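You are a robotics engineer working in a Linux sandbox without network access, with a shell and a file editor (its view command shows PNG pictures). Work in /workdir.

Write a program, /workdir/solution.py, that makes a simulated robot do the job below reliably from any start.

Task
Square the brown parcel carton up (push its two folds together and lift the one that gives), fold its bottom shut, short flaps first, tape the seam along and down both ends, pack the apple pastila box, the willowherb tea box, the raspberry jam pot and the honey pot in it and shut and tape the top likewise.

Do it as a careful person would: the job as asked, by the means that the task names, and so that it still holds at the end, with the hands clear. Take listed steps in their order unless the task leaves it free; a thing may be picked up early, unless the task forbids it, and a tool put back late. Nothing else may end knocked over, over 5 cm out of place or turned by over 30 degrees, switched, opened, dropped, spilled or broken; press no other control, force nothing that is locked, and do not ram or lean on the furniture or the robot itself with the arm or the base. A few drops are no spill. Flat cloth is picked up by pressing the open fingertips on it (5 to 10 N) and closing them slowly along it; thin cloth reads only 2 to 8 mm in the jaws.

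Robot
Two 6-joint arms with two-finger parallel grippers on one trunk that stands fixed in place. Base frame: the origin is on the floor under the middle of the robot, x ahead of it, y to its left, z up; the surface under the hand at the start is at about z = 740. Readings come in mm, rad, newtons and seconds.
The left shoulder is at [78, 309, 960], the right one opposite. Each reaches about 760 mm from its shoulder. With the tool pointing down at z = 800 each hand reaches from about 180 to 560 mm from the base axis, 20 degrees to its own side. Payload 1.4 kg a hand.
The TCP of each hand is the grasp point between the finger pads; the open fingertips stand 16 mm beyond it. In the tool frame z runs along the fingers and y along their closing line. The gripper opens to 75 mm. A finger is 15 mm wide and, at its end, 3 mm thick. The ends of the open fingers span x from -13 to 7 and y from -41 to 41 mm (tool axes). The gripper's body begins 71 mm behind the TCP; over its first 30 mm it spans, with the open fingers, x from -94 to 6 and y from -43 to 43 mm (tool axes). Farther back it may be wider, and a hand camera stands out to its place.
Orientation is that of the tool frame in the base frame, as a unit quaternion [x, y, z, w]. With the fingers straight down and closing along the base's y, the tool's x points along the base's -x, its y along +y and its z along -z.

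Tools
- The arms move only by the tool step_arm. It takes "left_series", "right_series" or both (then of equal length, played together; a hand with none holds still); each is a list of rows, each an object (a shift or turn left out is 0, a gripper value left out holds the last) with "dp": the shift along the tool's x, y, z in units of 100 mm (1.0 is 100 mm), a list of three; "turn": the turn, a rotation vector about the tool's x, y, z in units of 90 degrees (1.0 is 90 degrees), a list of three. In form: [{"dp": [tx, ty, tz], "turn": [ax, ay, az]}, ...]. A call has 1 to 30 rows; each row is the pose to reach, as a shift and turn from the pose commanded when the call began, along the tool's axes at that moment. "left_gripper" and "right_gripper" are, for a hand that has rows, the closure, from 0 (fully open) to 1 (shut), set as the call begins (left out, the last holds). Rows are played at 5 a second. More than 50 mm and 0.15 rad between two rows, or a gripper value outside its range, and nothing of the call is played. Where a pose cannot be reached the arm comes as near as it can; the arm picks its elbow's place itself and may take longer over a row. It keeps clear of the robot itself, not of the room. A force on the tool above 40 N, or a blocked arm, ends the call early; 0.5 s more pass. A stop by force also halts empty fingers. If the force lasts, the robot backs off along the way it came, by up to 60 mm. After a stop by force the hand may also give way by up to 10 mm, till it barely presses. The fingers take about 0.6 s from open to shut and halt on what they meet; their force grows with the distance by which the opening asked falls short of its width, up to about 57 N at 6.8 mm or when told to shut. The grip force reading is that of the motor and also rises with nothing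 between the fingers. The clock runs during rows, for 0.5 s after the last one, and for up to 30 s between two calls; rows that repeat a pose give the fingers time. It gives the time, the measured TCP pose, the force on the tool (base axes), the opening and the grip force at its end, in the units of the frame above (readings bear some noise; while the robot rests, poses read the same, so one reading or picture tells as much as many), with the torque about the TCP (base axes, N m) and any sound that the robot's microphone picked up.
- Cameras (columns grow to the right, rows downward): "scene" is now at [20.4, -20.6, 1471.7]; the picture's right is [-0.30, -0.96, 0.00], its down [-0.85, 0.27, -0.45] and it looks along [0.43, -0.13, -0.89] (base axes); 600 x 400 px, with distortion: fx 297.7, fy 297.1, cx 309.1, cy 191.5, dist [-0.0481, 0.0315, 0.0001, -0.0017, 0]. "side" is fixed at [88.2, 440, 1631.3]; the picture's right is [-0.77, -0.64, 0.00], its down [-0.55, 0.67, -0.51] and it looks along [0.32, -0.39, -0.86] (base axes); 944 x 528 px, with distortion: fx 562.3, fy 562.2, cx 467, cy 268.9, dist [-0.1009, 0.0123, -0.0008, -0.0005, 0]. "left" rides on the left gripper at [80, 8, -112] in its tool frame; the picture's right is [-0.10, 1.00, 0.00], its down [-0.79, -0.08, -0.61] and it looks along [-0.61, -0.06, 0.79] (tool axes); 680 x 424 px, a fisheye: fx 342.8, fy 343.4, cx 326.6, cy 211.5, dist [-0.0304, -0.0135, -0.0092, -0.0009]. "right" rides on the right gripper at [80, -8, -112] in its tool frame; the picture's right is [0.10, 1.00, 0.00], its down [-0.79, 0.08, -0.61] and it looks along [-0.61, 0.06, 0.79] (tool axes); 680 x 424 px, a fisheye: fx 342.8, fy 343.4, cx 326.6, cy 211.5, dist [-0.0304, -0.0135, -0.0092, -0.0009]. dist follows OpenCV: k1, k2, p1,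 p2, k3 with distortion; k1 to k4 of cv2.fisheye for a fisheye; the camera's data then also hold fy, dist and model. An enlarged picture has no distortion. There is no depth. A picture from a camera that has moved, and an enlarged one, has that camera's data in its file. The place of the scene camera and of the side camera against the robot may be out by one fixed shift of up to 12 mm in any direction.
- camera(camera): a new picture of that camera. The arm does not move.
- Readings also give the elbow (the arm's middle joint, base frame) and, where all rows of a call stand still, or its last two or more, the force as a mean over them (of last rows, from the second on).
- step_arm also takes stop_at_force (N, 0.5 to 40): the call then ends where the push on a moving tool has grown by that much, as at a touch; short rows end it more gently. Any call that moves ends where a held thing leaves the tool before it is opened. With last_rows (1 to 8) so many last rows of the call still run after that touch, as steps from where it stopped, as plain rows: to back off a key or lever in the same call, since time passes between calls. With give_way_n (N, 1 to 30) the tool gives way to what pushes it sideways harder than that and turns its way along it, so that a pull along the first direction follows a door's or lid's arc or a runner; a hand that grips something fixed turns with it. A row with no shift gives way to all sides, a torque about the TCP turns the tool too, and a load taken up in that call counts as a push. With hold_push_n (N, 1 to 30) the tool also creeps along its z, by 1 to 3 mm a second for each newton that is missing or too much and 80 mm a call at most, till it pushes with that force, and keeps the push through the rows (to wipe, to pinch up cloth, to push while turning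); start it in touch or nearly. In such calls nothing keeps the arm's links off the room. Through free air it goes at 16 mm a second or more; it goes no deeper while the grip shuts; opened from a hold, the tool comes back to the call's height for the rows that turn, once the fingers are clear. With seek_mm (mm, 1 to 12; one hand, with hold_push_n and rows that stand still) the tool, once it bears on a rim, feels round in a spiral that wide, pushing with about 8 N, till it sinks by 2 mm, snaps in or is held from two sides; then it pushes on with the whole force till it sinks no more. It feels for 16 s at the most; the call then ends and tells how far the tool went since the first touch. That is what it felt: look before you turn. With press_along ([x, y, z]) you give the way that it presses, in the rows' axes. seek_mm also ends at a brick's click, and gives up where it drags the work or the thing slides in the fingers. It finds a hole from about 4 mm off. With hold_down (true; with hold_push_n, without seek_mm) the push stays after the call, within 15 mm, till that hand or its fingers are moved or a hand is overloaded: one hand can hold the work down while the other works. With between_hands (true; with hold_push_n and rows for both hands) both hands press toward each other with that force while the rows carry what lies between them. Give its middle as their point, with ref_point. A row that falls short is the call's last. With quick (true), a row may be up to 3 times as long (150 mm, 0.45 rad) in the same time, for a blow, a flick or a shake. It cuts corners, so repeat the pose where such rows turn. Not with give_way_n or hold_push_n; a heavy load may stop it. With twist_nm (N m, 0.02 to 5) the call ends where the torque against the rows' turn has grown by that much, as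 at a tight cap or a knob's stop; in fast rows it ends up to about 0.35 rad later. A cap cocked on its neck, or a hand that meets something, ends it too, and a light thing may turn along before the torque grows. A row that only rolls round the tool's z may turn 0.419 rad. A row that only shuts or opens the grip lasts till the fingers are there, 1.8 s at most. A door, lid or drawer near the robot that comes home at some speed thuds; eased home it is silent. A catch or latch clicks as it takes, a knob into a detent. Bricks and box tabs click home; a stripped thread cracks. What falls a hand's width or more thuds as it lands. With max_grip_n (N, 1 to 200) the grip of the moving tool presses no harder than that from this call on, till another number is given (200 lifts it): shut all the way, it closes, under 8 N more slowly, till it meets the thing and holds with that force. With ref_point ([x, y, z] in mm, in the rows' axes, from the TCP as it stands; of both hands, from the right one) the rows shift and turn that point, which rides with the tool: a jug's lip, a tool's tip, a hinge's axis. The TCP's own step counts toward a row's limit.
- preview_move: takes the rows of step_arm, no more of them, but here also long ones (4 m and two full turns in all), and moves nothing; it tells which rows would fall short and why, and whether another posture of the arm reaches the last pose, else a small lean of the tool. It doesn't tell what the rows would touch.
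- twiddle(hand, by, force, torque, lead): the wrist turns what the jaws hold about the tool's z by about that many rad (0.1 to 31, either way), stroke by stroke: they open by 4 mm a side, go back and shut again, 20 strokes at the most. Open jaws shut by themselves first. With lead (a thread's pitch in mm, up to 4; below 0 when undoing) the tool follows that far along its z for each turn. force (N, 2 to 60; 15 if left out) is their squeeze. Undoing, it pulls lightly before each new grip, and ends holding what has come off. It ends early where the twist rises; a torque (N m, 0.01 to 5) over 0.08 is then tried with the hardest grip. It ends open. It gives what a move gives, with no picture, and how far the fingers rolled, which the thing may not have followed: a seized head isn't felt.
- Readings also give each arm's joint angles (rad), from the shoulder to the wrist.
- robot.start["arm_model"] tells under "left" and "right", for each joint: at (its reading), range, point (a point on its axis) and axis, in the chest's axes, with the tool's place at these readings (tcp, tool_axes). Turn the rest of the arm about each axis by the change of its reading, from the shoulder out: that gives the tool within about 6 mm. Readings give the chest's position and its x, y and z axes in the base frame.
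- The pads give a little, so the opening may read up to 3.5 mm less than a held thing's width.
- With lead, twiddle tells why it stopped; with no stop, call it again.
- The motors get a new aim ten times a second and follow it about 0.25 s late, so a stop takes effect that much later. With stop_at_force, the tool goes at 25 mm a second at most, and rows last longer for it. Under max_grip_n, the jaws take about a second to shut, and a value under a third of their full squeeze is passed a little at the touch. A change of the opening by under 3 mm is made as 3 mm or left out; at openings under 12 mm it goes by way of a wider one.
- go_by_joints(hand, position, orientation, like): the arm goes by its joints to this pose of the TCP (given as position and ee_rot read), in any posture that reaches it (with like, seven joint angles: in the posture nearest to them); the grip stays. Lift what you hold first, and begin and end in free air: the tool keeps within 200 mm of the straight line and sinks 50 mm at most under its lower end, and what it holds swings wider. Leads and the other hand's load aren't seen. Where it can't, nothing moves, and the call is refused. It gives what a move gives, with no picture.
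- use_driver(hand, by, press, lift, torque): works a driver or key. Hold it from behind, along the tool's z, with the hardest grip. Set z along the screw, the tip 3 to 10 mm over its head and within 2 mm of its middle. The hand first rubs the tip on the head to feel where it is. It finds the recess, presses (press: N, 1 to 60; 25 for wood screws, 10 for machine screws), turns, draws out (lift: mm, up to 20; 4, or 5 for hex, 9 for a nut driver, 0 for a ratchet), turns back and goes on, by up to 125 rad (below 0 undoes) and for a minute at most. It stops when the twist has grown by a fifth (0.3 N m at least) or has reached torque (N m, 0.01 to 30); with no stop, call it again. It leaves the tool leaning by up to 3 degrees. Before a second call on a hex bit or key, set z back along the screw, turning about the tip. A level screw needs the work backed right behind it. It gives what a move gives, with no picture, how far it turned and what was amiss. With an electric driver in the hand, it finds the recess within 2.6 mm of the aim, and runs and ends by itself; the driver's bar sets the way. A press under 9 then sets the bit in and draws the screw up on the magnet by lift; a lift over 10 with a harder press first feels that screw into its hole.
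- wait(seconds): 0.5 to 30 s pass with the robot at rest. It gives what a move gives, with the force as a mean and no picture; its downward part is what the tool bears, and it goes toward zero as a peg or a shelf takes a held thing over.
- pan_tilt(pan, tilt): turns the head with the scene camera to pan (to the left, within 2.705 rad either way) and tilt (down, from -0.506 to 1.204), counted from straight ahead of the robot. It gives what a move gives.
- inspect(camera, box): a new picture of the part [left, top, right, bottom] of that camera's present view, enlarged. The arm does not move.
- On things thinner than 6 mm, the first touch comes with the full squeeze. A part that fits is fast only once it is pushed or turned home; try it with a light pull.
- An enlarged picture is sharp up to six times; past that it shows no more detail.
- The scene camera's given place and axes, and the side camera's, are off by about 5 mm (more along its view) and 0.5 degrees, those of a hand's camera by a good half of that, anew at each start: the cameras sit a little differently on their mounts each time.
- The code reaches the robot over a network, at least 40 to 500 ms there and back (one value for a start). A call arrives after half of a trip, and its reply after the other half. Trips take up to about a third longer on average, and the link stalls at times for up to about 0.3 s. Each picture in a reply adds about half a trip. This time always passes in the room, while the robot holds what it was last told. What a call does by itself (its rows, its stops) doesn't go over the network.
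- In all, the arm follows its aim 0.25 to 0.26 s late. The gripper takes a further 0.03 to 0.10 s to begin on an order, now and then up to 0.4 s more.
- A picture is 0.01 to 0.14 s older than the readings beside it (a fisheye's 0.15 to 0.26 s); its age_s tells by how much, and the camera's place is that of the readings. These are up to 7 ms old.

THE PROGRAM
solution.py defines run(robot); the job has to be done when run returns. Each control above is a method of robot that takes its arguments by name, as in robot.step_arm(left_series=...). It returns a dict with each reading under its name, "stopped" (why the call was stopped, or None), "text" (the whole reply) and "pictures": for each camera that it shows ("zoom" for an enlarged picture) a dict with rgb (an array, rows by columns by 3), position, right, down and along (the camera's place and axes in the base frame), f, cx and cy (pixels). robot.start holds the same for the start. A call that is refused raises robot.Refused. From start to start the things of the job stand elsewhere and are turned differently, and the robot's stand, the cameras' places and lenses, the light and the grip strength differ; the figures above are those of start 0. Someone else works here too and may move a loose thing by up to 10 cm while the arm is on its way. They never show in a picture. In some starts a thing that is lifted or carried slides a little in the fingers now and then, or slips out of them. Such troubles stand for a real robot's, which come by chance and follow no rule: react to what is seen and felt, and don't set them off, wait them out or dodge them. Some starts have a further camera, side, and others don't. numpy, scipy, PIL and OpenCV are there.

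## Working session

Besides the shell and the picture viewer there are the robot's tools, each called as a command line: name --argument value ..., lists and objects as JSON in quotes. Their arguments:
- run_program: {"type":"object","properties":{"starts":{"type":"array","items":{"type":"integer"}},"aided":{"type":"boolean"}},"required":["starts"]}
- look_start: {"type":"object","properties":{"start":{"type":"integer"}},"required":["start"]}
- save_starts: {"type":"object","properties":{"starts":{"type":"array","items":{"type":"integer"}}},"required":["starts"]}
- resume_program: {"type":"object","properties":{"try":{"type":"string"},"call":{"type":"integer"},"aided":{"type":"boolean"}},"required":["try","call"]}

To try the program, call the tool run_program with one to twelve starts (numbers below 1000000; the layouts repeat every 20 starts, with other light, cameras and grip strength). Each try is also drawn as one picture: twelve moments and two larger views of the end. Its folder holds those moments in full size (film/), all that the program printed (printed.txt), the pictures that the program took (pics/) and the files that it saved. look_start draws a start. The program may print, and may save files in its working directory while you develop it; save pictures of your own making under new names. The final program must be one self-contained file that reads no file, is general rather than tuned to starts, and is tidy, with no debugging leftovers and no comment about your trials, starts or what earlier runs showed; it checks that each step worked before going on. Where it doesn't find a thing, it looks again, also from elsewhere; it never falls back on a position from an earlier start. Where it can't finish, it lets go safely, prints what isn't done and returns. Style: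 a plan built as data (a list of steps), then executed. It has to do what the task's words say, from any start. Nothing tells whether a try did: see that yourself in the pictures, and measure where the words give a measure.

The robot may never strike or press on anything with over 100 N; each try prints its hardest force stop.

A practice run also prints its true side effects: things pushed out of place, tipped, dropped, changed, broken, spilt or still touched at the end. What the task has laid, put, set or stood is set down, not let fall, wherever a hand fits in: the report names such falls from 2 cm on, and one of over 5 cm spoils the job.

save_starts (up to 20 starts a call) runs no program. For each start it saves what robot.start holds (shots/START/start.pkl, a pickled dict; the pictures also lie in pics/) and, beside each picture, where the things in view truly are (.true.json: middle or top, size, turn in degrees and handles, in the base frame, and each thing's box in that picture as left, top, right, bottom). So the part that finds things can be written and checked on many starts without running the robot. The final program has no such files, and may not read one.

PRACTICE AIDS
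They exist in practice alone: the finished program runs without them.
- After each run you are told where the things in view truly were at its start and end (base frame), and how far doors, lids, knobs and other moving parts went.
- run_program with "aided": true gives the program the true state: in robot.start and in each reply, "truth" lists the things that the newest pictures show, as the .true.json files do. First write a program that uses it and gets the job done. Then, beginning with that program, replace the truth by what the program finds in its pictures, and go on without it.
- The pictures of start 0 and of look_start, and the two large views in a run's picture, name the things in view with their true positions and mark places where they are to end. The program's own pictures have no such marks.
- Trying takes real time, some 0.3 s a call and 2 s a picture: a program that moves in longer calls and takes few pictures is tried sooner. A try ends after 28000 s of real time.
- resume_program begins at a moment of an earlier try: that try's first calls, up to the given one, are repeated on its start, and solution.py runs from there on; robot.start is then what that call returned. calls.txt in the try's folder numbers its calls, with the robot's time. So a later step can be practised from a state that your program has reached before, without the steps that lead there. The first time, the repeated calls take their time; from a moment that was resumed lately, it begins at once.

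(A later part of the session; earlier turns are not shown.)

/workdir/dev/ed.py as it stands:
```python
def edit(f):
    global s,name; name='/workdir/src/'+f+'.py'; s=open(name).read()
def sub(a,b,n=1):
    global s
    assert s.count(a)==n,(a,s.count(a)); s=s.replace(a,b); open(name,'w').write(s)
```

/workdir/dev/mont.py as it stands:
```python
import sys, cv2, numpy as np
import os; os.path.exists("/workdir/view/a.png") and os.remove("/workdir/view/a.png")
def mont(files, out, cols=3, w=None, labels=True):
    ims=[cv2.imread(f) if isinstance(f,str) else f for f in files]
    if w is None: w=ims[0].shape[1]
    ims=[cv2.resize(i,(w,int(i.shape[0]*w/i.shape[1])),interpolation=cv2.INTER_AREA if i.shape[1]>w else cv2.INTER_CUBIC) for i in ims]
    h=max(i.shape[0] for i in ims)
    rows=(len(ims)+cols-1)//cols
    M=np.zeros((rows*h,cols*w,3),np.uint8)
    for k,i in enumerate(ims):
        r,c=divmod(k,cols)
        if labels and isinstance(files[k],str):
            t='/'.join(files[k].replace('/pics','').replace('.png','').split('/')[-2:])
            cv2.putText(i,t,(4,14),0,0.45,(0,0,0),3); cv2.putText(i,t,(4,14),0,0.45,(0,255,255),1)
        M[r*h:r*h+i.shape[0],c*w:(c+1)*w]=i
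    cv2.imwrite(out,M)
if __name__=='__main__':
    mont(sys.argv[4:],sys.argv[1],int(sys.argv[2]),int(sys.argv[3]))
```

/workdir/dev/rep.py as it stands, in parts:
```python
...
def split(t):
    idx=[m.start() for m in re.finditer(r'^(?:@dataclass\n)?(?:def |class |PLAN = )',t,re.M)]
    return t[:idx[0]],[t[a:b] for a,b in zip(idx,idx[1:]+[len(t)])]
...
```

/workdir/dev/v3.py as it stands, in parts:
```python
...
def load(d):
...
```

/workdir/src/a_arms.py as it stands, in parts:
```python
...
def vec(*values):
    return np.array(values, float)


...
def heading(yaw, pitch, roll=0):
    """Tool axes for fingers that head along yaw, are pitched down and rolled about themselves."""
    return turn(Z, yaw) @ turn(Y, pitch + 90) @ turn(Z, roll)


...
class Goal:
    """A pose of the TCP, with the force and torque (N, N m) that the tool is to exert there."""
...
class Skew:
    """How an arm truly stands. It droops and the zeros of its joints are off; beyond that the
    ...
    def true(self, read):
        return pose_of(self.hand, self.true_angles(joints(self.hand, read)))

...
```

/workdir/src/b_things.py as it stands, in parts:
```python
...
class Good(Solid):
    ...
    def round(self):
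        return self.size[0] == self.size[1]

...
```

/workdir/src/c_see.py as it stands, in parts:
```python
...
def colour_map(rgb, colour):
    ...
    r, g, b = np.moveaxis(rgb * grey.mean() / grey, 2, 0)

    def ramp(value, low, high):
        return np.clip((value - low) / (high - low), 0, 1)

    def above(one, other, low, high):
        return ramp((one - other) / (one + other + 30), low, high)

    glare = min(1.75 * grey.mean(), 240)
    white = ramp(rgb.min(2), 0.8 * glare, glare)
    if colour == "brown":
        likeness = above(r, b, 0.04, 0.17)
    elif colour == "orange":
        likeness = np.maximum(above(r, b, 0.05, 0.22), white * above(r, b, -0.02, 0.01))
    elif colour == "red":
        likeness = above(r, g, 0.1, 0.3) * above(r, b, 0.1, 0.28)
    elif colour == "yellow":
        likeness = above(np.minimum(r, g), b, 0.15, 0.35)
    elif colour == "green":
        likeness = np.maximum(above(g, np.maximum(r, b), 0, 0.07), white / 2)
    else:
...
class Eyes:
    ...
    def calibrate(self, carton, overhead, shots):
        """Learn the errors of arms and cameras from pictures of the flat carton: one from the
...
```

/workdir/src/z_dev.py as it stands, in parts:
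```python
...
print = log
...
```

```bash
cd /workdir && cat src/b_things.py src/z_dev.py; cat dev/v8.py; ls runs/085_start21 | head -80
```

```text
# ---------------------------------------------------------------- shapes
# A shape is an array of boxes; a box is four rows: its middle and its three edges.

def block(middle, size):
    return np.array([[middle, *np.diag(size)]], float)


def drum(middle, radius, height, sides=20):
    plank = block(0 * Z, (2 * radius, 2 * radius * np.tan(np.pi / sides), height))
    return np.vstack([placed(plank, middle, turn(Z, a)) for a in np.arange(0, 180, 360 / sides)])


def bar(begin, end, thickness):
    across = unit(np.cross(end - begin, vec(0.01, 0.02, 1))) * thickness
    along = unit(end - begin)
    return np.array([[(begin + end) / 2, end - begin + along * thickness, across, np.cross(along, across)]])


def placed(shape, p, R):
    shape = shape @ R.T
    shape[:, 0] += p
    return shape


def first_hit(eye, rays, shape):
    """How far along each ray the shape is met, in lengths of that ray; infinite for a miss."""
    into_box = np.linalg.inv(shape[:, 1:]).transpose(0, 2, 1)
    start = (into_box @ (eye - shape[:, 0])[..., None]).astype(np.float32)
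    slowness = 1 / (into_box @ rays.T + 1e-12).astype(np.float32)
    middle, half = -start * slowness, np.abs(slowness) / 2
    enter, leave = (middle - half).max(1), (middle + half).min(1)
    return np.where((enter < leave) & (enter > 0), enter, np.inf).min(0)


def arm_shape(hand, pose, opening):
    """A generous hull of an arm, for what it hides in a picture."""
    _, elbow, cuff, wrist = links(hand, joints(hand, pose))
    parts = [((-44, 0, -130), (86, 86, 120)), ((-44, 0, -78), (112, 125, 40)), ((48, 0, -119), (106, 44, 34))]
    for side in (-1, 1):
        parts += [((x, side * (opening / 2 + y), z), size) for x, y, z, size in (
            (-4, 2, 8, (30, 14, 26)), (-18, 6, -14, (58, 24, 22)), (-44, 14, -45, (110, 42, 42)))]
    tool = placed(np.vstack([block(*part) for part in parts]), pose.p, pose.R)
    return np.vstack([bar(SHOULDER[hand], elbow, 90), bar(elbow + 35 * Z, cuff, 95), bar(cuff, wrist, 80), tool])


# ---------------------------------------------------------------- the things

LENGTH, WIDTH, FLAP, CARD = 200.0, 140.0, 70.5, 3.5
SHORT_HINGE, LONG_HINGE = 47.0, 50.5                  # from the middle of the walls
MIDDLE_HEIGHT = {"": 73.0, "bottom": 121.0, "top": 54.0}      # of the walls, with that end up
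BOARD, TAB = 8.0, 52.0                                # the goods' board; the tape down each end
# How the upper left, right, far and near flap rest as they are folded one by one; 90 is shut.
FOLDS = ((0, 0, 0, 0), (56, 0, 0, 0), (56, 50, 0, 0), (84, 87, 42, 0), (85, 86, 42, 42), (90, 90, 90, 90))


@dataclass
class Carton:
    """Lying, the place is the middle of the wall on the table; standing, that of the footprint."""
    place: Place
    end_up: str = ""                                  # "" while it lies, "bottom" or "top"
    corner: float = 2.0                               # the angle at its folds, 90 when square
    flaps: tuple = FOLDS[0]
    taped: bool = False                               # its bottom, the far end if it lies again
    name, colour, turns, least_fit = "carton", "brown", range(-36, 37, 9), 0.62

    def at(self, x=0.0, y=0.0, z=0.0):
        """A point of the standing carton, z counted from its shut upper face."""
        return self.place.at(x, y, MIDDLE_HEIGHT[self.end_up] + LONG_HINGE + CARD + z)

    @property
    def spread(self):
        """How unsure its place, its corner and its flaps are."""
        return vec(30, 30, 10, 8 if self.corner > 5 and not self.taped else 0.1,
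                   *[8 if 12 < flap < 80 else 1.5 if self.end_up and flap < 80 else 0.2 for flap in self.flaps])

    @property
    def square(self):
        return self.corner > 82

    @property
    def other_states(self):
        """What else it may look like after a step has gone wrong."""
        if self.end_up:
            states = [replace(self, corner=90, flaps=flaps) for flaps in FOLDS]
            return states + [replace(self, end_up="", flaps=FOLDS[0])] if max(self.flaps) < 25 else states
        standing = replace(self, end_up="top" if self.taped else "bottom", corner=90)
        if self.taped:
            return [standing, replace(standing, end_up="bottom", flaps=FOLDS[-1], taped=False)]
        return [standing] + [replace(self, corner=corner) for corner in (2, 15, 30, 45, 60, 75, 90)]

    def varied(self, by):
        return replace(self, place=self.place.moved(*by[:3]), corner=self.corner + by[3],
                       flaps=tuple(self.flaps + by[4:]))

    @property
    def shape(self):
        c, s = cos_sin(self.corner)
        along, across = LENGTH * Y, WIDTH * vec(0, -c, s)
        walls = ((along / 2, across, SHORT_HINGE), (-along / 2, -across, SHORT_HINGE),
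                 (across / 2, -along, LONG_HINGE), (-across / 2, along, LONG_HINGE))
        boxes = []
        for (middle, edge, hinge), flap in zip(walls, self.flaps):
            out = unit(vec(0, edge[2], -edge[1]))
            boxes.append([middle + out * CARD / 2, edge + 2 * unit(edge), 2 * hinge * X, out * CARD])
            for end, angle in ((-X, flap), (X, 90 * self.taped)):
                c, s = cos_sin(angle)
                reach, face = (end * c - out * s) * FLAP, (out * c + end * s) * CARD
                boxes.append([middle + end * hinge + (reach + face) / 2, edge - 4 * unit(edge), reach, face])
        if self.end_up:
            return placed(np.array(boxes), self.place.at(z=MIDDLE_HEIGHT[self.end_up]), self.place.R @ turn(Y, 90))
        return placed(np.array(boxes), self.place.at(*(across / 2 + CARD * Z)), self.place.R)


@dataclass
class Solid:
    """A rigid thing on the table."""
    place: Place
    spread, least_fit = vec(30, 30, 10), 0.45

    def varied(self, by):
        return replace(self, place=self.place.moved(*by))

    @property
    def shape(self):
        return placed(self.own_shape, self.place.at(), self.place.R)


class Gun(Solid):
    """The tape gun's own frame has x toward its nose and z up while it lies on its side plate."""
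    name, colour, turns, least_fit = "tape gun", "orange", range(-60, 61, 10), 0.48
    own_shape = np.vstack([drum(vec(35.5, 7.5, 29), 55, 48), block((-83.5, -17.3, 29), (140, 22, 30)),
                           placed(block(0 * Z, (120, 3, 48)), vec(108, -9, 29), turn(Z, -60)),
                           placed(block(0 * Z, (20, 16, 44)), vec(143, -45, 27), turn(Z, -70))])


GUN_WEIGHT, HANDLE_WIDTH = 4.2, 22.0
GUN_HULL = np.vstack([block((68, 0, 29), (190, 145, 74)), block((-90, -17, 29), (140, 40, 46))])
GUN_MASS_CENTRE, ROLLER = vec(10, -10, 29), vec(141.5, -50.5, 29)
HANDLE_MIDDLE, HANDLE_NECK = vec(-80, -17.3, 24), vec(-46, -17.3, 24)


@dataclass
class Good(Solid):
    name: str
    colour: str
    size: tuple                                       # between the jaws, along them, height
    grip_height: float
    squeeze: float
    weight: float
    slot: tuple                                       # x and y of its foot in the carton
    hand_yaw: float                                   # of the hand in the carton
    lean: tuple                                       # of the hand toward x and y there

    @property
    def round(self):
        return self.size[0] == self.size[1]

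    @property
    def turns(self):
        return [0] if self.round else range(-90, 90, 10)

    @property
    def own_shape(self):
        """All of a box; of a pot, the lid that bears its colour."""
        if self.round:
            return drum(Z * (BOARD + self.size[2] - 6), self.size[0] / 2, 12)
        return block(Z * (BOARD + self.size[2] / 2), self.size)


GOODS_AREA = Place(480, 100)                          # where the search for the goods begins
PASTILA = Good(GOODS_AREA, "apple pastila box", "pink", (45, 110, 35), 34, 12, 1.0, (-38, 39), -90, (13, -12))
TEA = Good(GOODS_AREA, "willowherb tea box", "green", (45, 75, 70), 54, 12, 0.6, (36, 50), -90, (-12, -8))
JAM = Good(GOODS_AREA, "raspberry jam pot", "red", (52, 52, 74), 65, 25, 1.9, (-35, -64), 0, (0, 12))
HONEY = Good(GOODS_AREA, "honey pot", "yellow", (52, 52, 74), 65, 25, 1.9, (35, -64), -180, (0, 12))


# ================================================================ DEV HARNESS
import pickle, glob, json, os, traceback, time
np.set_printoptions(precision=1, suppress=True, linewidth=200)
def I(v): return '(' + ','.join(f'{round(float(np.nan_to_num(x, nan=-999)))}' for x in v) + ')'
def log(*a, **k):
    with open('log.txt', 'a') as f: f.write(' '.join(map(str, a)) + '\n')
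print = log
def tstate(T, n):
    N = {k.replace('brown parcel carton', 'c'): t for k, t in T.items() if t['n'] == n}; o = ''
    if 'c' in N: c = N['c']; o += f"c{I(c['centre'])} y{c['yaw'] + 90:.0f} t{c['tilt']:.0f}"
    for k, t in sorted(N.items()):
        if 'now' in t and abs(t['now']) > 2.5 and abs(t['now'] - 90) > 0.7 and 'back wall' not in k and not ('right wall' in k and 'c left wall' in N): o += ' ' + ''.join(w[0] for w in k.split()[1:3]) + f"{t['now']:.0f}"
    return o
class Proxy:
    def __init__(s, robot):
        s.robot, s.start, s.Refused, s.n, s.T, s.calls, s.job = robot, robot.start, robot.Refused, 0, {}, [], None
        s.take(robot.start)
    def take(s, r):
        for t in r.get('truth', []): s.T[t['name']] = dict(t, n=s.n)
    def __getattr__(s, name):
        def call(**kw):
            r = getattr(s.robot, name)(**kw); s.n += 1; s.take(r)
            s.calls.append(dict({k: v for k, v in r.items() if k not in ('pictures', 'text')}, n=s.n, call=name))
            for cam, p in r.get('pictures', {}).items():
                cv2.imwrite(f'v{s.n:03d}_{cam}.png', p['rgb'][..., ::-1]); s.calls[-1]['pic'] = {k: v for k, v in p.items() if k != 'rgb'}
            if name == 'step_arm':
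                o = f'[{s.n}] ' + [f.name + ':' + str(f.lineno) for f in traceback.extract_stack() if f.name not in ('call', 'play', '<genexpr>', 'move', 'swing', 'reach', 'follow', 'roll', 'lower')][-1]
                for h in HANDS:
                    if h + '_series' in kw:
                        m = s.job.arms.skew[h].true(Goal(vec(*r[h + '_position']), Rotation.from_quat(r[h + '_ee_rot']).as_matrix()))
                        o += f" {h[0].upper()}{I(m.tip)} e{I(m.tip - s.job.arms.goal[h].tip)} F{I(r[h + '_ft_force'])} o{r[h + '_opening']:.0f}"
                extra = [l[:130] for l in r['text'].split('\n') if 'out of reach' in l or l.startswith(('heard', 'stopped'))]
                log(o, '|', tstate(s.T, s.n), *extra)
            return r
        return call
_lead = Arms.lead
def lead(self, hand, goal):
    q, m = solve_joints(hand, goal)
    if m < 0 and getattr(lead, 'n', None) != self.robot.n: lead.n = self.robot.n; log(f'   !! reach {hand} {I(goal.p)} q{I(np.degrees(q))} {m:.2f}')
    return _lead(self, hand, goal)
Arms.lead = lead
_find = Eyes.find
def find(self, thing, *a, **k):
    P = self.robot
    if getattr(P.robot, 'dry', False) is True: return P.robot.find(thing)
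    FITS.clear(); f = _find(self, thing, *a, **k); q = ' '.join(f'{r[1][0]:.1f}/{r[2][0]:.2f}' for r in FITS[:4])
    t = next((t for n, t in P.T.items() if n.endswith(thing.name)), None); o = ''
    if f and t:
        C = vec(*t['centre'])
        if thing.name == 'carton' and (f.end_up or f.taped): C = (C + P.T['brown parcel carton back wall']['centre']) / 2
        o = ' err' + I([f.place.x - C[0], f.place.y - C[1], wrap(f.place.yaw - t['yaw'], 90) * (len(f.turns) > 1)])
        if thing.name == 'carton': o += f' k{f.corner:.0f} f{I(f.flaps)}'
    log(f'[{P.n}] . see', thing.name, I((f.place.x, f.place.y, f.place.yaw)) + o if f else 'NONE', q); return f
Eyes.find = find; _fit = fit; FITS = []
def fit(*a, **k): FITS.append(_fit(*a, **k)); return FITS[-1]
_held = Eyes.find_held
def held(self, *a):
    if getattr(self.robot.robot, 'dry', False) is True: return a[2][0]
    FITS.clear(); f = _held(self, *a); m = f and f @ NECK_GRASP
    log(f'[{self.robot.n}] . held', m and I(m.p) + I(np.degrees(rotvec(m.R))), ' '.join(f'{r[1][0]:.2f}/{r[2][0]:.2f}' for r in FITS)); return f
Eyes.find_held = held
class Saver(pickle.Pickler):
    def persistent_id(s, o):
        if isinstance(o, Proxy): return 'robot'
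        if isinstance(o, type) and globals().get(o.__name__) is o and o.__module__ == __name__: return o.__name__
class Halt(BaseException): pass
_run, _Job = run, Job
def run(robot):
    P = Proxy(robot); first = 0; G = globals()
    if RESUME:
        class Loader(pickle.Unpickler):
            def persistent_load(s, k): return P if k == 'robot' else globals()[k]
        first = RESUME[1]; job, P.n, P.T = Loader(open(glob.glob(f'/workdir/runs/{RESUME[0]}*/ck{first}.pkl')[0], 'rb')).load()
        fresh = _Job(P)
        for a, b in ((job, fresh), (job.arms, fresh.arms), (job.eyes, fresh.eyes)):
            for k, v in vars(b).items(): vars(a).setdefault(k, v)
    else: job = _Job(P)
    P.job = job; i = 0; plan = []
    def logged(i, action):
        def act(job, *a):
            if not os.path.exists(f'ck{i}.pkl'): Saver(open(f'ck{i}.pkl', 'wb')).dump((job, P.n, P.T))
            log(f'=== {i} @{P.n} {action.__name__} t={job.arms.reading["clock"]:.0f} cpu={time.process_time():.0f}' + ' retry' * (job.attempt > 0))
            if i >= STOP: raise Halt
            action(job, *a)
        return act
    for name, steps in PLAN:
        plan.append((name, [Step(logged(i + k, st.action), *st.arguments, when=lambda job, st=st, n=i + k: (n >= first or job.attempt > 0) and st.when(job)) for k, st in enumerate(steps)])); i += len(steps)
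    try:
        for name, steps in plan:
            if not carry_out(job, 'TROUBLE ' + name, steps): log('GAVE UP'); break
        else: log(f'=== {i} @{P.n} ALL DONE t={job.arms.reading["clock"]:.0f}')
    except Halt: pass
    except Exception: log('CRASH', traceback.format_exc()[-900:])
    try: job.eyes.close_up(job.carton.place.at(z=90), 200); robot.pan_tilt(pan=2.6, tilt=-0.5)
    except Exception: pass
    pickle.dump(P.calls, open('calls.pkl', 'wb'))
ATTEMPTS = 3
exec(open('/workdir/dev/v3.py').read().split('out={}')[0])
r,c,over,shots=load(sys.argv[1])
try: r.eyes.calibrate(c,over,shots)
except Trouble as t: print(t)
v,ins,fi,a=FITS[-1]; sh,poses=a[2](v); print((fi*100).round())
class T: colour='brown'; shape=sh
sheet([draw(vw,T,None if len(sys.argv)>2 else p,cm=False) for (h,read,vw),p in zip(shots,poses[1:])],4,390)
calls.pkl
calls.txt
ck0.pkl
film
film.png
log.txt
pics
printed.txt
solution.py
v003_scene.png
v004_zoom.png
v007_left.png
v009_left.png
v011_left.png
v013_left.png
v015_left.png
v017_left.png
v019_left.png
v021_left.png
v024_right.png
v026_right.png
v028_right.png
v030_right.png
v032_right.png
v034_right.png
v036_right.png
v038_right.png
v040_zoom.png
v041_zoom.png
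v042_zoom.png
v044_scene.png
v045_zoom.png
v048_left.png
v050_left.png
v052_left.png
v054_left.png
v056_left.png
v058_left.png
v060_left.png
v062_left.png
v065_right.png
v067_right.png
v069_right.png
v071_right.png
v073_right.png
v075_right.png
v077_right.png
v079_right.png
v081_zoom.png
v082_zoom.png
v083_zoom.png
v085_scene.png
v086_zoom.png
v089_left.png
v091_left.png
v093_left.png
v095_left.png
v097_left.png
v099_left.png
v101_left.png
v103_left.png
v106_right.png
v108_right.png
v110_right.png
v112_right.png
v114_right.png
v116_right.png
v118_right.png
v120_right.png
v122_zoom.png
v123_zoom.png
v124_zoom.png
```

```bash
cd /workdir && python3 - <<'E'
import cv2,glob,numpy as np
for d in ['runs/085_start21','runs/085_start22','runs/085_start23','runs/085_start20']:
  for h in ('left','right'):
    fs=sorted(glob.glob(f'{d}/v*_{h}.png'))[:24]
    print(d,h,[ (int(np.median(im[...,1])), int(100*(im.min(2)>250).mean())) for im in map(cv2.imread,fs)])
E
ls runs/085_start21/pics | head; python3 dev/mont.py view/a.png 3 520 runs/085_start21/pics/000_right.png runs/085_start21/pics/000_left.png runs/085_start21/v024_right.png runs/085_start21/v028_right.png runs/085_start21/v034_right.png runs/085_start21/v116_right.png
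```

```text
runs/085_start21 left [(124, 0), (122, 0), (101, 0), (119, 0), (124, 0), (133, 0), (118, 0), (141, 1), (119, 0), (105, 0), (102, 0), (122, 0), (130, 0), (141, 0), (104, 0), (131, 0), (114, 0), (108, 0), (102, 0), (122, 0), (122, 0), (124, 0), (107, 0), (135, 0)]
runs/085_start21 right [(253, 43), (254, 49), (254, 55), (254, 52), (246, 37), (249, 28), (235, 31), (246, 39), (254, 45), (253, 40), (254, 54), (254, 53), (251, 39), (251, 31), (253, 43), (248, 39), (253, 43), (254, 45), (253, 43), (253, 46), (244, 36), (254, 43), (239, 34), (238, 36)]
runs/085_start22 left [(123, 0), (120, 0), (132, 0), (115, 0), (133, 1), (131, 0), (96, 0), (121, 0), (105, 0), (116, 0)]
runs/085_start22 right [(146, 0), (153, 0), (155, 0), (140, 0), (150, 0), (137, 0), (147, 0), (134, 0), (81, 0), (82, 0), (125, 2), (146, 0), (91, 0), (129, 6), (139, 0)]
runs/085_start23 left [(137, 1), (119, 0), (114, 0), (133, 1), (137, 1), (120, 0), (105, 0), (131, 0), (87, 0), (106, 0)]
runs/085_start23 right [(130, 0), (124, 0), (134, 1), (129, 0), (147, 0), (128, 0), (145, 0), (121, 1), (67, 0), (84, 0), (123, 0), (74, 0), (88, 0), (111, 0)]
runs/085_start20 left [(124, 0), (123, 0), (114, 0), (133, 0), (124, 0), (120, 0), (101, 0), (120, 0)]
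runs/085_start20 right [(131, 0), (130, 0), (148, 1), (140, 0), (143, 0), (139, 0), (150, 0), (127, 0), (84, 1), (93, 1), (81, 0), (103, 3), (72, 0), (92, 2)]
000_left.json
000_left.png
000_right.json
000_right.png
000_scene.json
000_scene.png
000_side.json
000_side.png
004_scene.json
004_scene.png
```

View /workdir/view/a.png

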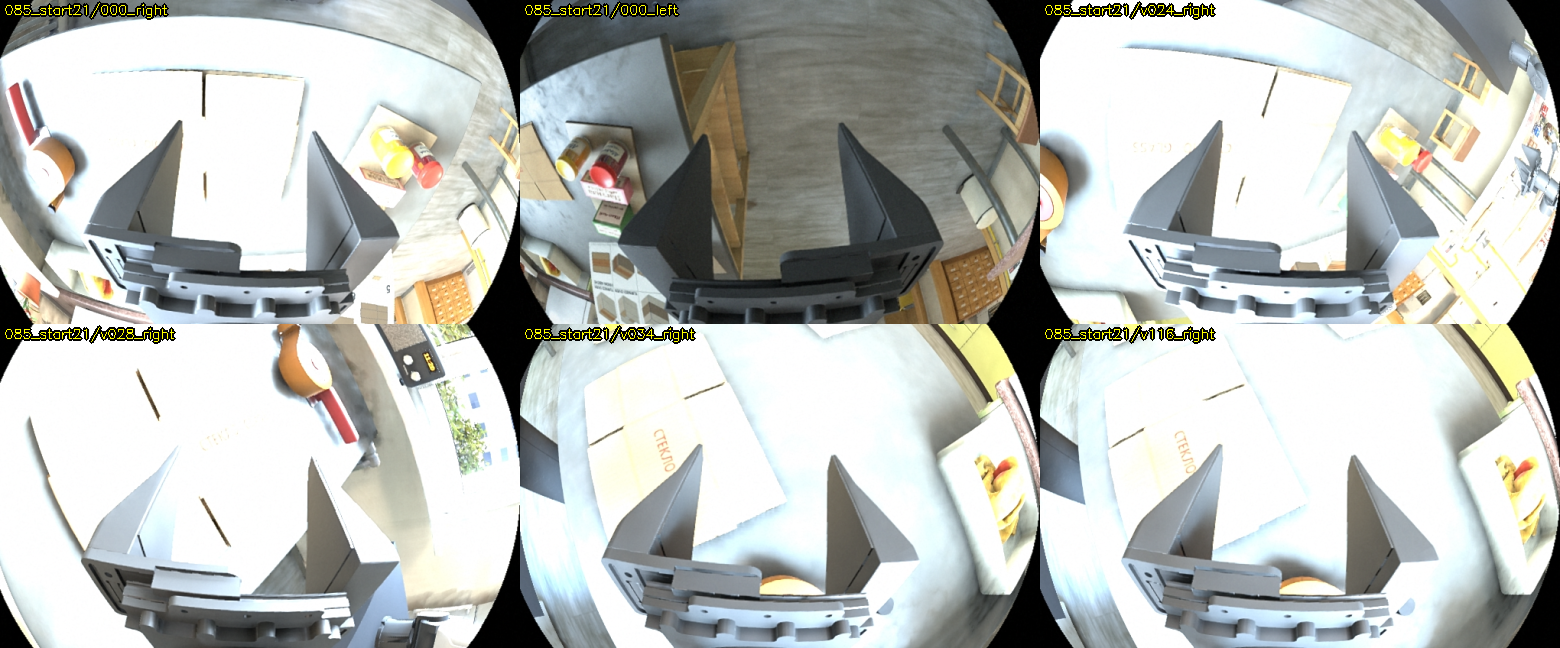

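save_starts --starts '[41,61,81,101,121,141,1000,1002,1003,1004,1005,1006,1007,1008,1009,1010,1011,1012,1013,1014]'

```text
shots/41: start.pkl, pics/000_scene.true.json, pics/000_right.true.json, pics/000_left.true.json, pics/000_side.true.json
shots/61: start.pkl, pics/000_scene.true.json, pics/000_right.true.json, pics/000_left.true.json, pics/000_side.true.json
shots/81: start.pkl, pics/000_scene.true.json, pics/000_right.true.json, pics/000_left.true.json, pics/000_side.true.json
shots/101: start.pkl, pics/000_scene.true.json, pics/000_right.true.json, pics/000_left.true.json, pics/000_side.true.json
shots/121: start.pkl, pics/000_scene.true.json, pics/000_right.true.json, pics/000_left.true.json, pics/000_side.true.json
shots/141: start.pkl, pics/000_scene.true.json, pics/000_right.true.json, pics/000_left.true.json, pics/000_side.true.json
shots/1000: start.pkl, pics/000_scene.true.json, pics/000_right.true.json, pics/000_left.true.json, pics/000_side.true.json
shots/1002: start.pkl, pics/000_scene.true.json, pics/000_right.true.json, pics/000_left.true.json, pics/000_side.true.json
shots/1003: start.pkl, pics/000_scene.true.json, pics/000_right.true.json, pics/000_left.true.json, pics/000_side.true.json
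shots/1004: start.pkl, pics/000_scene.true.json, pics/000_right.true.json, pics/000_left.true.json, pics/000_side.true.json
shots/1005: start.pkl, pics/000_scene.true.json, pics/000_right.true.json, pics/000_left.true.json, pics/000_side.true.json
shots/1006: start.pkl, pics/000_scene.true.json, pics/000_right.true.json, pics/000_left.true.json, pics/000_side.true.json
shots/1007: start.pkl, pics/000_scene.true.json, pics/000_right.true.json, pics/000_left.true.json, pics/000_side.true.json
shots/1008: start.pkl, pics/000_scene.true.json, pics/000_right.true.json, pics/000_left.true.json, pics/000_side.true.json
shots/1009: start.pkl, pics/000_scene.true.json, pics/000_right.true.json, pics/000_left.true.json, pics/000_side.true.json
shots/1010: start.pkl, pics/000_scene.true.json, pics/000_right.true.json, pics/000_left.true.json, pics/000_side.true.json
shots/1011: start.pkl, pics/000_scene.true.json, pics/000_right.true.json, pics/000_left.true.json, pics/000_side.true.json
shots/1012: start.pkl, pics/000_scene.true.json, pics/000_right.true.json, pics/000_left.true.json, pics/000_side.true.json
shots/1013: start.pkl, pics/000_scene.true.json, pics/000_right.true.json, pics/000_left.true.json, pics/000_side.true.json
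shots/1014: start.pkl, pics/000_scene.true.json, pics/000_right.true.json, pics/000_left.true.json, pics/000_side.true.json
```

```bash
cd /workdir && cat > dev/expo.py <<'E'
import cv2,glob,numpy as np,os,sys
for s in sorted(map(int,os.listdir('shots'))):
    if len(sys.argv)>1 and s<int(sys.argv[1]): continue
    o=f'{s:5d}'
    for c in ('scene','left','right','side'):
        im=cv2.imread(f'shots/{s}/pics/000_{c}.png')
        o+= f' {c[0]}{int(np.median(im[...,1])):4d}/{int(100*(im.min(2)>245).mean()):2d}' if im is not None else '        '
    print(o)
E
python3 dev/expo.py | paste - - ; cat shots/41/pics/000_right.json; echo; cat runs/085_start21/pics/000_right.json
```

```text
    0 s 105/ 4 l  91/ 0 r 120/ 0 s 106/ 2	    1 s 147/ 4 l 137/ 0 r 143/ 0 s 143/ 5
    2 s 110/ 3 l 127/ 0 r 134/ 0 s 141/ 3	    3 s 121/ 0 l 150/ 0 r 147/ 0 s 125/ 5
    4 s 118/ 0 l 127/ 0 r 134/ 0 s 110/ 0	    5 s 129/ 1 l 160/ 5 r 142/ 0 s 134/ 0
    6 s 139/ 0 l 161/ 1 r 146/ 0 s 149/ 4	    7 s 131/ 5 l 119/ 0 r 121/ 0 s 133/ 0
    8 s 102/ 0 l 112/ 0 r 109/ 0 s 123/ 5	    9 s 125/ 3 l 112/ 0 r 134/ 0 s 128/ 6
   10 s 103/ 7 l 115/ 0 r 115/ 0 s 102/ 0	   11 s 138/ 2 l 121/ 1 r 121/ 0 s 128/ 3
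   12 s 129/ 1 l 120/ 0 r 131/ 1 s 124/ 3	   13 s 120/ 1 l 132/ 0 r 114/ 0 s 136/ 1
   14 s 129/ 4 l 146/ 0 r 121/ 0 s 132/ 0	   15 s 114/ 5 l 122/ 0 r 128/ 0 s 127/ 2
   16 s 142/ 3 l 136/ 0 r 146/ 0 s 139/ 0	   17 s 111/ 3 l 103/ 2 r 127/ 0 s  98/ 2
   18 s 101/ 5 l 132/ 1 r 113/ 0 s 122/ 1	   19 s 121/ 3 l 129/ 0 r 135/ 0 s 176/ 9
   41 s 124/ 5 l 130/ 4 r 123/ 0 s 134/ 0	   61 s 125/ 2 l 109/ 0 r 110/ 0 s 121/ 5
   81 s 143/ 3 l 137/ 0 r 164/ 0 s 150/ 4	  101 s 153/ 5 l 123/ 0 r 126/ 0 s 127/ 3
  121 s 146/ 2 l 137/ 0 r 142/ 0 s 152/ 5	  141 s 145/ 2 l 120/ 0 r 119/ 0 s 135/ 2
 1000 s 115/ 3 l 120/ 1 r 102/ 0 s 106/ 0	 1002 s 137/ 5 l 123/ 0 r 127/ 0 s 139/ 2
 1003 s 140/ 2 l 128/ 0 r 163/ 0 s 132/ 4	 1004 s 137/ 4 l 133/ 0 r 118/ 0 s 137/ 0
 1005 s  93/ 0 l 116/ 2 r 139/ 0 s  98/ 1	 1006 s 124/ 2 l 150/ 0 r 124/ 0 s 123/ 0
 1007 s 146/ 2 l 123/ 0 r 138/ 0 s 151/ 5	 1008 s 131/ 3 l 128/ 0 r 128/ 0 s 140/ 4
 1009 s 136/ 1 l 108/ 0 r 133/ 0 s 148/ 2	 1010 s 129/ 0 l 133/ 0 r 153/ 0 s 129/ 1
 1011 s 134/ 0 l 185/ 5 r 152/ 1 s 164/ 4	 1012 s 101/ 0 l 111/ 5 r 108/ 0 s 125/ 3
 1013 s 100/ 0 l 120/ 4 r 115/ 0 s 121/ 0	 1014 s 118/ 2 l 122/ 0 r 133/ 0 s 121/ 0
{"position": [219.0, -157.7, 1116.0], "right": [-0.0967, 0.9953, 0.0086], "down": [0.7884, 0.0713, 0.611], "along": [0.6075, 0.0659, -0.7916], "f": 342.8, "cx": 326.6, "cy": 211.5, "fy": 343.4, "dist": [-0.0304, -0.0135, -0.0092, -0.0009], "model": "fisheye", "age_s": 0.209}
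{"position": [217.1, -161.1, 1084.1], "right": [-0.0995, 0.995, 0.009], "down": [0.7878, 0.0733, 0.6117], "along": [0.6079, 0.068, -0.7911], "f": 342.8, "cx": 326.6, "cy": 211.5, "fy": 343.4, "dist": [-0.0304, -0.0135, -0.0092, -0.0009], "model": "fisheye", "age_s": 0.184}
```

save_starts --starts '[21,1015,1016,1017,1018,1019,1020,1021,1022,1023,1024,1025,1026,1027,1028,1029,1030,1031,1032,1033]'

```text
shots/21: start.pkl, pics/000_scene.true.json, pics/000_right.true.json, pics/000_left.true.json, pics/000_side.true.json
shots/1015: start.pkl, pics/000_scene.true.json, pics/000_right.true.json, pics/000_left.true.json, pics/000_side.true.json
shots/1016: start.pkl, pics/000_scene.true.json, pics/000_right.true.json, pics/000_left.true.json, pics/000_side.true.json
shots/1017: start.pkl, pics/000_scene.true.json, pics/000_right.true.json, pics/000_left.true.json, pics/000_side.true.json
shots/1018: start.pkl, pics/000_scene.true.json, pics/000_right.true.json, pics/000_left.true.json, pics/000_side.true.json
shots/1019: start.pkl, pics/000_scene.true.json, pics/000_right.true.json, pics/000_left.true.json, pics/000_side.true.json
shots/1020: start.pkl, pics/000_scene.true.json, pics/000_right.true.json, pics/000_left.true.json, pics/000_side.true.json
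shots/1021: start.pkl, pics/000_scene.true.json, pics/000_right.true.json, pics/000_left.true.json, pics/000_side.true.json
shots/1022: start.pkl, pics/000_scene.true.json, pics/000_right.true.json, pics/000_left.true.json, pics/000_side.true.json
shots/1023: start.pkl, pics/000_scene.true.json, pics/000_right.true.json, pics/000_left.true.json, pics/000_side.true.json
shots/1024: start.pkl, pics/000_scene.true.json, pics/000_right.true.json, pics/000_left.true.json, pics/000_side.true.json
shots/1025: start.pkl, pics/000_scene.true.json, pics/000_right.true.json, pics/000_left.true.json, pics/000_side.true.json
shots/1026: start.pkl, pics/000_scene.true.json, pics/000_right.true.json, pics/000_left.true.json, pics/000_side.true.json
shots/1027: start.pkl, pics/000_scene.true.json, pics/000_right.true.json, pics/000_left.true.json, pics/000_side.true.json
shots/1028: start.pkl, pics/000_scene.true.json, pics/000_right.true.json, pics/000_left.true.json, pics/000_side.true.json
shots/1029: start.pkl, pics/000_scene.true.json, pics/000_right.true.json, pics/000_left.true.json, pics/000_side.true.json
shots/1030: start.pkl, pics/000_scene.true.json, pics/000_right.true.json, pics/000_left.true.json, pics/000_side.true.json
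shots/1031: start.pkl, pics/000_scene.true.json, pics/000_right.true.json, pics/000_left.true.json, pics/000_side.true.json
shots/1032: start.pkl, pics/000_scene.true.json, pics/000_right.true.json, pics/000_left.true.json, pics/000_side.true.json
shots/1033: start.pkl, pics/000_scene.true.json, pics/000_right.true.json, pics/000_left.true.json, pics/000_side.true.json
```

```bash
cd /workdir; python3 dev/expo.py 1015 | paste - - ; python3 dev/expo.py | grep '^   21'; python3 - <<'E'
import cv2,glob,numpy as np
for d in sorted(glob.glob('runs/0[5-8]*')):
  for h in ('left','right'):
    fs=sorted(glob.glob(f'{d}/v*_{h}.png'))[:8]
    if len(fs)==8:
      m=[(int(100*(im.max(2)>250).mean())) for im in map(cv2.imread,fs)]
      if np.mean(m)>4: print(d,h,m)
E
```

```text
 1015 s 130/ 0 l 111/ 0 r  98/ 0 s 123/ 0	 1016 s  94/ 0 l 120/ 0 r 125/ 0 s 131/ 3
 1017 s 123/ 4 l 110/ 0 r 185/ 8 s 122/ 0	 1018 s 134/ 4 l 143/ 0 r 140/ 0 s 133/ 0
 1019 s 116/ 0 l 126/ 7 r 158/ 0 s 116/ 3	 1020 s 125/ 2 l 115/ 0 r 146/ 1 s 127/ 5
 1021 s 111/ 0 l 113/ 0 r 123/ 0 s 116/ 0	 1022 s 125/ 3 l 144/ 4 r 141/ 0 s 135/ 5
 1023 s 123/ 0 l 130/ 0 r 131/ 0 s 132/ 6	 1024 s 114/ 0 l 121/ 0 r 124/ 0 s 114/ 0
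 1025 s 112/ 4 l  94/ 0 r 145/ 0 s 116/ 0	 1026 s 148/ 0 l 134/ 0 r 127/ 0 s 133/ 0
 1027 s 117/ 1 l 107/ 0 r 120/ 0 s 136/ 3	 1028 s 132/ 4 l 128/ 0 r 163/ 2 s 122/ 0
 1029 s 137/ 0 l 136/ 0 r 151/ 0 s 130/ 5	 1030 s 136/ 4 l 138/ 0 r 130/ 0 s 124/ 0
 1031 s  91/ 0 l  60/ 0 r 120/ 2 s 120/ 6	 1032 s 140/ 2 l 121/ 0 r 127/ 0 s 125/ 0
 1033 s 139/ 3 l 150/ 1 r 127/ 0 s 148/ 4	
   21 s 113/ 4 l 111/ 0 r 239/41 s 134/ 1
runs/057_start0 left [4, 0, 0, 7, 7, 10, 4, 1]
runs/057_start2 left [6, 0, 0, 7, 1, 10, 8, 5]
runs/057_start3 left [7, 2, 3, 4, 2, 4, 7, 4]
runs/071_start5 left [18, 22, 18, 13, 10, 18, 11, 18]
runs/071_start5 right [0, 6, 0, 4, 3, 0, 21, 1]
runs/072_start5 left [18, 22, 18, 13, 11, 18, 11, 18]
runs/072_start5 right [0, 5, 0, 4, 3, 0, 21, 1]
runs/072_start6 left [31, 4, 6, 7, 9, 15, 1, 9]
runs/075_start18 left [1, 10, 12, 8, 10, 0, 0, 0]
runs/085_start21 right [56, 68, 61, 61, 49, 52, 49, 52]
```

```bash
cd /workdir && cat dev/v3.py; echo ------; cat dev/v.py; echo -----; cat dev/ds.py; echo ----; cat dev/ed.py; python3 - <<'E'
import cv2,numpy as np
ims=[cv2.imread(f'/workdir/runs/085_start21/v0{n}_right.png') for n in (24,26,28,30,32,34,36,38)]
o=[]
for im in ims:
    b=cv2.GaussianBlur(im.astype(np.float32),(0,0),0.8)
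    o.append(cv2.resize(np.clip((b-215)*6.3,0,255).astype(np.uint8),None,fx=0.58,fy=0.58,interpolation=cv2.INTER_AREA))
cv2.imwrite('/workdir/view/a.png',np.vstack([np.hstack(o[:4]),np.hstack(o[4:])]))
print(ims[2][100:103,250:256].reshape(-1,3).T)
E
```

```text
exec(open('/workdir/dev/ds.py').read())
def load(d):
    r=Replay(d); r.go(3); r.eyes.overview=View(r.camera()['pictures']['scene'])
    fs=sorted(glob.glob(d+'/v0*_left.png')+glob.glob(d+'/v0*_right.png'))[:16]
    n0=int(fs[0].split('/v')[-1][:3]); nz=max(int(f.split('/v')[-1][:3]) for f in glob.glob(d+'/v00*_zoom.png') if int(f.split('/v')[-1][:3])<n0)
    c=r.go(nz).find(Carton(Place(440,-160))); over=FITS[-1][3][0][0]
    shots=[]
    for f in fs:
        n,h=f.split('/v')[-1][:-4].split('_'); r.go(int(n)); shots.append((h,r.arms.read_pose(h),r.eyes.from_hand(h)))
    return r,c,over,shots
out={}
for d in sys.argv[1:]:
    r,c,over,shots=load(d)
    try: r.eyes.calibrate(c,over,shots)
    except Trouble as t: print(t)
    v,ins,fi,a=FITS[-1]
    sh,poses=a[2](v)
    # free pose per view -> edge targets
    data=[]
    for (h,read,vw),p in zip(shots,poses[1:]):
        by,_,f2=_fit([vw],'brown',lambda by:(sh,[p@small_motion(by)]),vec(10,10,10,1,1,1),(45,30,20,10,6,4,3))
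        o=Outline(vw,p@small_motion(by),vw.colour('brown'),sh,3)
        keep=np.abs(o.misses(sh,p@small_motion(by)))<1.5
        data.append(dict(h=h,read=(read.p,read.R),cam=(vw.pose.p,vw.pose.R),pts=o.points(sh)[keep],tg=o.targets[keep],nr=o.normals[keep],focus=vw.focus,centre=vw.centre,fish=vw.fisheye,by=by))
    out[d]=dict(v=v,data=data)
    print(d[5:],'fit',np.sort((fi*100).astype(int))[:6],'L',v[21:27],v[29].round(),'R',v[33:39],v[41].round())
pickle.dump(out,open('/workdir/view/cal.pkl','wb'))
------
import sys, json, glob, pickle, time, numpy as np
exec(''.join(open(f'/workdir/src/{f}.py').read() for f in ('a_arms','b_things','c_see','d_job')))
np.set_printoptions(precision=1,suppress=True,linewidth=200)
class Replay:
    def __init__(s,d):
        s.d=d; s.C=pickle.load(open(d+'/calls.pkl','rb')); s.start=next(c for c in s.C if 'left_position' in c); s.arms=Arms(s); s.eyes=Eyes(s,s.arms)
        s.T={t['name']:t for c in s.C for t in c.get('truth',[])}
    def go(s,n):
        s.n=n; s.arms.reading=([s.start]+[c for c in s.C if c['n']<n and 'left_position' in c])[-1]; return s.eyes
    def camera(s,**k):
        f=glob.glob(f"{s.d}/v{s.n:03d}_*.png")[0]; c=next(c for c in s.C if c['n']==s.n)
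        return {'pictures':{f.split('_')[-1][:-4]:dict(c['pic'],rgb=cv2.imread(f)[...,::-1].copy())}}
    inspect=camera
def draw(view,thing,pose=None,cm=False):
    im=view.rgb[...,::-1].copy(); m=view.colour(thing.colour)
    if cm: im=np.dstack([np.nan_to_num(m)*200]*3).astype(np.uint8)
    im[np.isnan(m),0]=200
    o=Outline(view,pose or view.pose,m,thing.shape,4)
    for u,v in o.targets: cv2.circle(im,(round(u),round(v)),1,(0,0,255),-1)
    for u,v in view.project(o.points(thing.shape),pose): cv2.circle(im,(round(u),round(v)),1,(0,255,0),-1)
    return im
_fit=fit; FITS=[]
def fit(*a,**k): r=_fit(*a,**k); FITS.append(r+(a,)); return r
-----
"""dataset of logged looks: looks(run glob, name) -> (tag, view with arms hidden, truth dict, job at the step's start, log line)"""
exec(open('/workdir/dev/v.py').read())
import re, os
def ck(d,k,r):
    class Loader(pickle.Unpickler):
        def persistent_load(s,key): return r if key=='robot' else globals()[key]
    return Loader(open(f'{d}/ck{k}.pkl','rb')).load()[0]
def looks(pattern,name):
    for d in sorted(glob.glob('/workdir/runs/'+pattern)):
        if not os.path.exists(d+'/ck1.pkl'): continue
        r=Replay(d); step=0
        for l in open(d+'/log.txt'):
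            m=re.match(r'=== (\d+)',l)
            if m: step=int(m[1])
            m=re.match(r'\[(\d+)\] \. see '+name,l)
            if not m or step==0: continue
            n=int(m[1]); job=ck(d,step,r); r.arms.skew=job.arms.skew; r.eyes.mount=job.eyes.mount; r.eyes.in_hand=getattr(job.eyes,'in_hand',r.eyes.in_hand); r.go(n)
            p=r.camera()['pictures']
            if 'zoom' not in p: continue
            T={t['name']:t for c in r.C if c['n']<=n for t in c.get('truth',[])}
            yield f"{d.split('/')[-1]}/{n}", r.eyes.without_arms(View(p['zoom'],job.eyes.mount['scene'])), T, job, l
def wire(view,shape,im=None):
    im=view.rgb[...,::-1].copy() if im is None else im
    for b in shape:
        for a in range(3):
            for s in((-.5,-.5),(-.5,.5),(.5,-.5),(.5,.5)):
                c=b[0]+s[0]*b[1+(a+1)%3]+s[1]*b[1+(a+2)%3]; u,v=view.project([c-b[1+a]/2,c+b[1+a]/2])
                cv2.line(im,tuple(u.round().astype(int).tolist()),tuple(v.round().astype(int).tolist()),(0,255,0),1)
    return im
def sheet(ims,cols,w=440,f='/workdir/view/a.png'):
    ims=[cv2.resize(i,(w,w*ims[0].shape[0]//ims[0].shape[1]),interpolation=cv2.INTER_AREA) for i in ims]
    ims+=[ims[0]*0]*(-len(ims)%cols); cv2.imwrite(f,np.vstack([np.hstack(ims[i:i+cols]) for i in range(0,len(ims),cols)]))
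----
def edit(f):
    global s,name; name='/workdir/src/'+f+'.py'; s=open(name).read()
def sub(a,b,n=1):
    global s
    assert s.count(a)==n,(a,s.count(a)); s=s.replace(a,b); open(name,'w').write(s)
[[255 255 255 255 255 255 254 255 254 255 254 254 254 255 252 254 255 255]
 [255 255 255 255 255 255 255 255 254 255 255 255 255 255 253 255 255 255]
 [255 255 255 255 255 255 254 255 255 255 255 255 254 255 253 255 255 255]]
```

View /workdir/view/a.png

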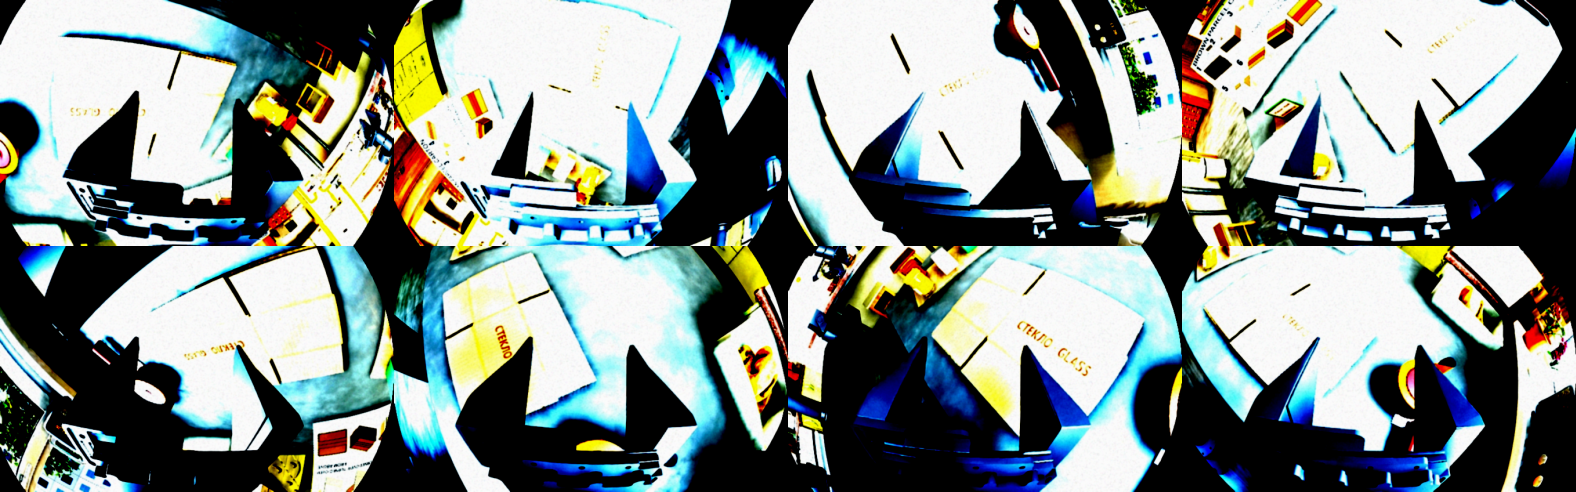

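```bash
cd /workdir && python3 - <<'E'
exec(open('/workdir/dev/ed.py').read()); edit('c_see')
sub('''    glare = min(1.75 * grey.mean(), 240)
    white = ramp(rgb.min(2), 0.8 * glare, glare)
    if colour == "brown":
        likeness = above(r, b, 0.04, 0.17)
''','''    glare, burnt_red = min(1.75 * grey.mean(), 240), ramp(rgb[..., 0], 238, 253)
    washed_out = burnt_red.mean() > 0.18
    white = ramp(rgb.min(2), 0.8 * glare, glare) * (not washed_out)
    if colour == "brown":
        likeness = np.maximum(above(r, b, 0.04, 0.17), burnt_red * washed_out)
''')
E
cat > dev/v9.py <<'E'
exec(open('/workdir/dev/v3.py').read().split('out={}')[0])
P=[Goal(vec(430,-280,800),heading(0,70)),Goal(vec(420,-620,770),heading(218,90)),Goal(vec(432,-180,940),heading(0,72)),Goal(vec(430,120,990),heading(0,0,-92))]
for d in sys.argv[1:]:
    ref=None
    for med in ((0,) if 'start21' in d else (0,60,190,220,250,290)):
        r,c,over,shots=load(d)
        m=np.median([v.rgb[...,1] for h,_,v in shots if h=='right'])
        if med:
          for h,_,v in shots:
            if h=='right': v.rgb=np.clip(cv2.GaussianBlur(v.rgb.astype(float),(0,0),0.5)*med/m,0,255).round().astype(np.uint8)
        try: r.eyes.calibrate(c,over,shots)
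        except Trouble as t: pass
        v,ins,fi,a=FITS[-1]; sk=Skew('right',v[33:45]); T=np.array([sk.true(p).tip-np.r_[v[:2],0] for p in P]); ref=T if ref is None else ref
        print(d[5:],med or int(m),(fi[9:]*100).astype(int),int(fi[9:].mean()*100),np.linalg.norm(T-ref,axis=1),[int(100*(v.rgb[...,0]>246).mean()) for h,_,v in shots if h=='right'])
E
(python3 dev/v9.py runs/085_start21 runs/085_start22 > /tmp/o1 &  python3 dev/v9.py runs/085_start23 >/tmp/o2; wait; cat /tmp/o1 /tmp/o2)
```

```text
085_start21 253 [ 68  32  41  44  61 100  92  33] 59 [0. 0. 0. 0.] [51, 60, 58, 59, 42, 40, 42, 45]
085_start22 143 [ 83  78  95  76  77  99  94 100] 88 [0. 0. 0. 0.] [0, 0, 1, 0, 0, 0, 0, 0]
085_start22 60 [ 44  65  99  59  52 100  91  93] 75 [3.7 5.8 3.3 3.3] [0, 0, 0, 0, 0, 0, 0, 0]
085_start22 190 [100  99  98 100  94  98 100 100] 98 [1.6 2.3 1.8 3.6] [25, 27, 29, 22, 29, 7, 25, 18]
085_start22 220 [ 98  80  73  89  73 100 100 100] 89 [1.3 1.7 0.9 3.5] [31, 35, 37, 32, 36, 19, 28, 25]
085_start22 250 [ 85  39  59  49  53 100  46  74] 63 [2.2 2.5 2.4 2.6] [46, 53, 57, 46, 50, 27, 46, 35]
085_start22 290 [73 24 38 20 31 56 11 42] 37 [11.6  8.2 13.3 17. ] [61, 59, 63, 56, 58, 57, 58, 53]
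085_start23 130 [100 100 100 100  96 100 100 100] 99 [0. 0. 0. 0.] [0, 0, 1, 0, 0, 0, 4, 1]
085_start23 60 [100 100 100 100  95  99 100 100] 99 [1.  1.2 1.8 3.7] [0, 0, 0, 0, 0, 0, 0, 0]
085_start23 190 [100 100  68  70  61  92 100 100] 86 [0.7 1.1 0.7 2.3] [27, 20, 30, 25, 34, 12, 32, 22]
085_start23 220 [100 100  58  65  55  99  66 100] 80 [2.3 2.2 2.1 2.2] [37, 26, 38, 32, 44, 21, 49, 29]
085_start23 250 [ 43  80  41  40  49 100  17  67] 55 [3.  2.3 2.9 3. ] [49, 40, 50, 46, 55, 41, 54, 43]
085_start23 290 [34  0 39 13 33 66  7 41] 29 [3.4 4.3 4.  7.2] [61, 58, 61, 60, 61, 59, 61, 52]
```

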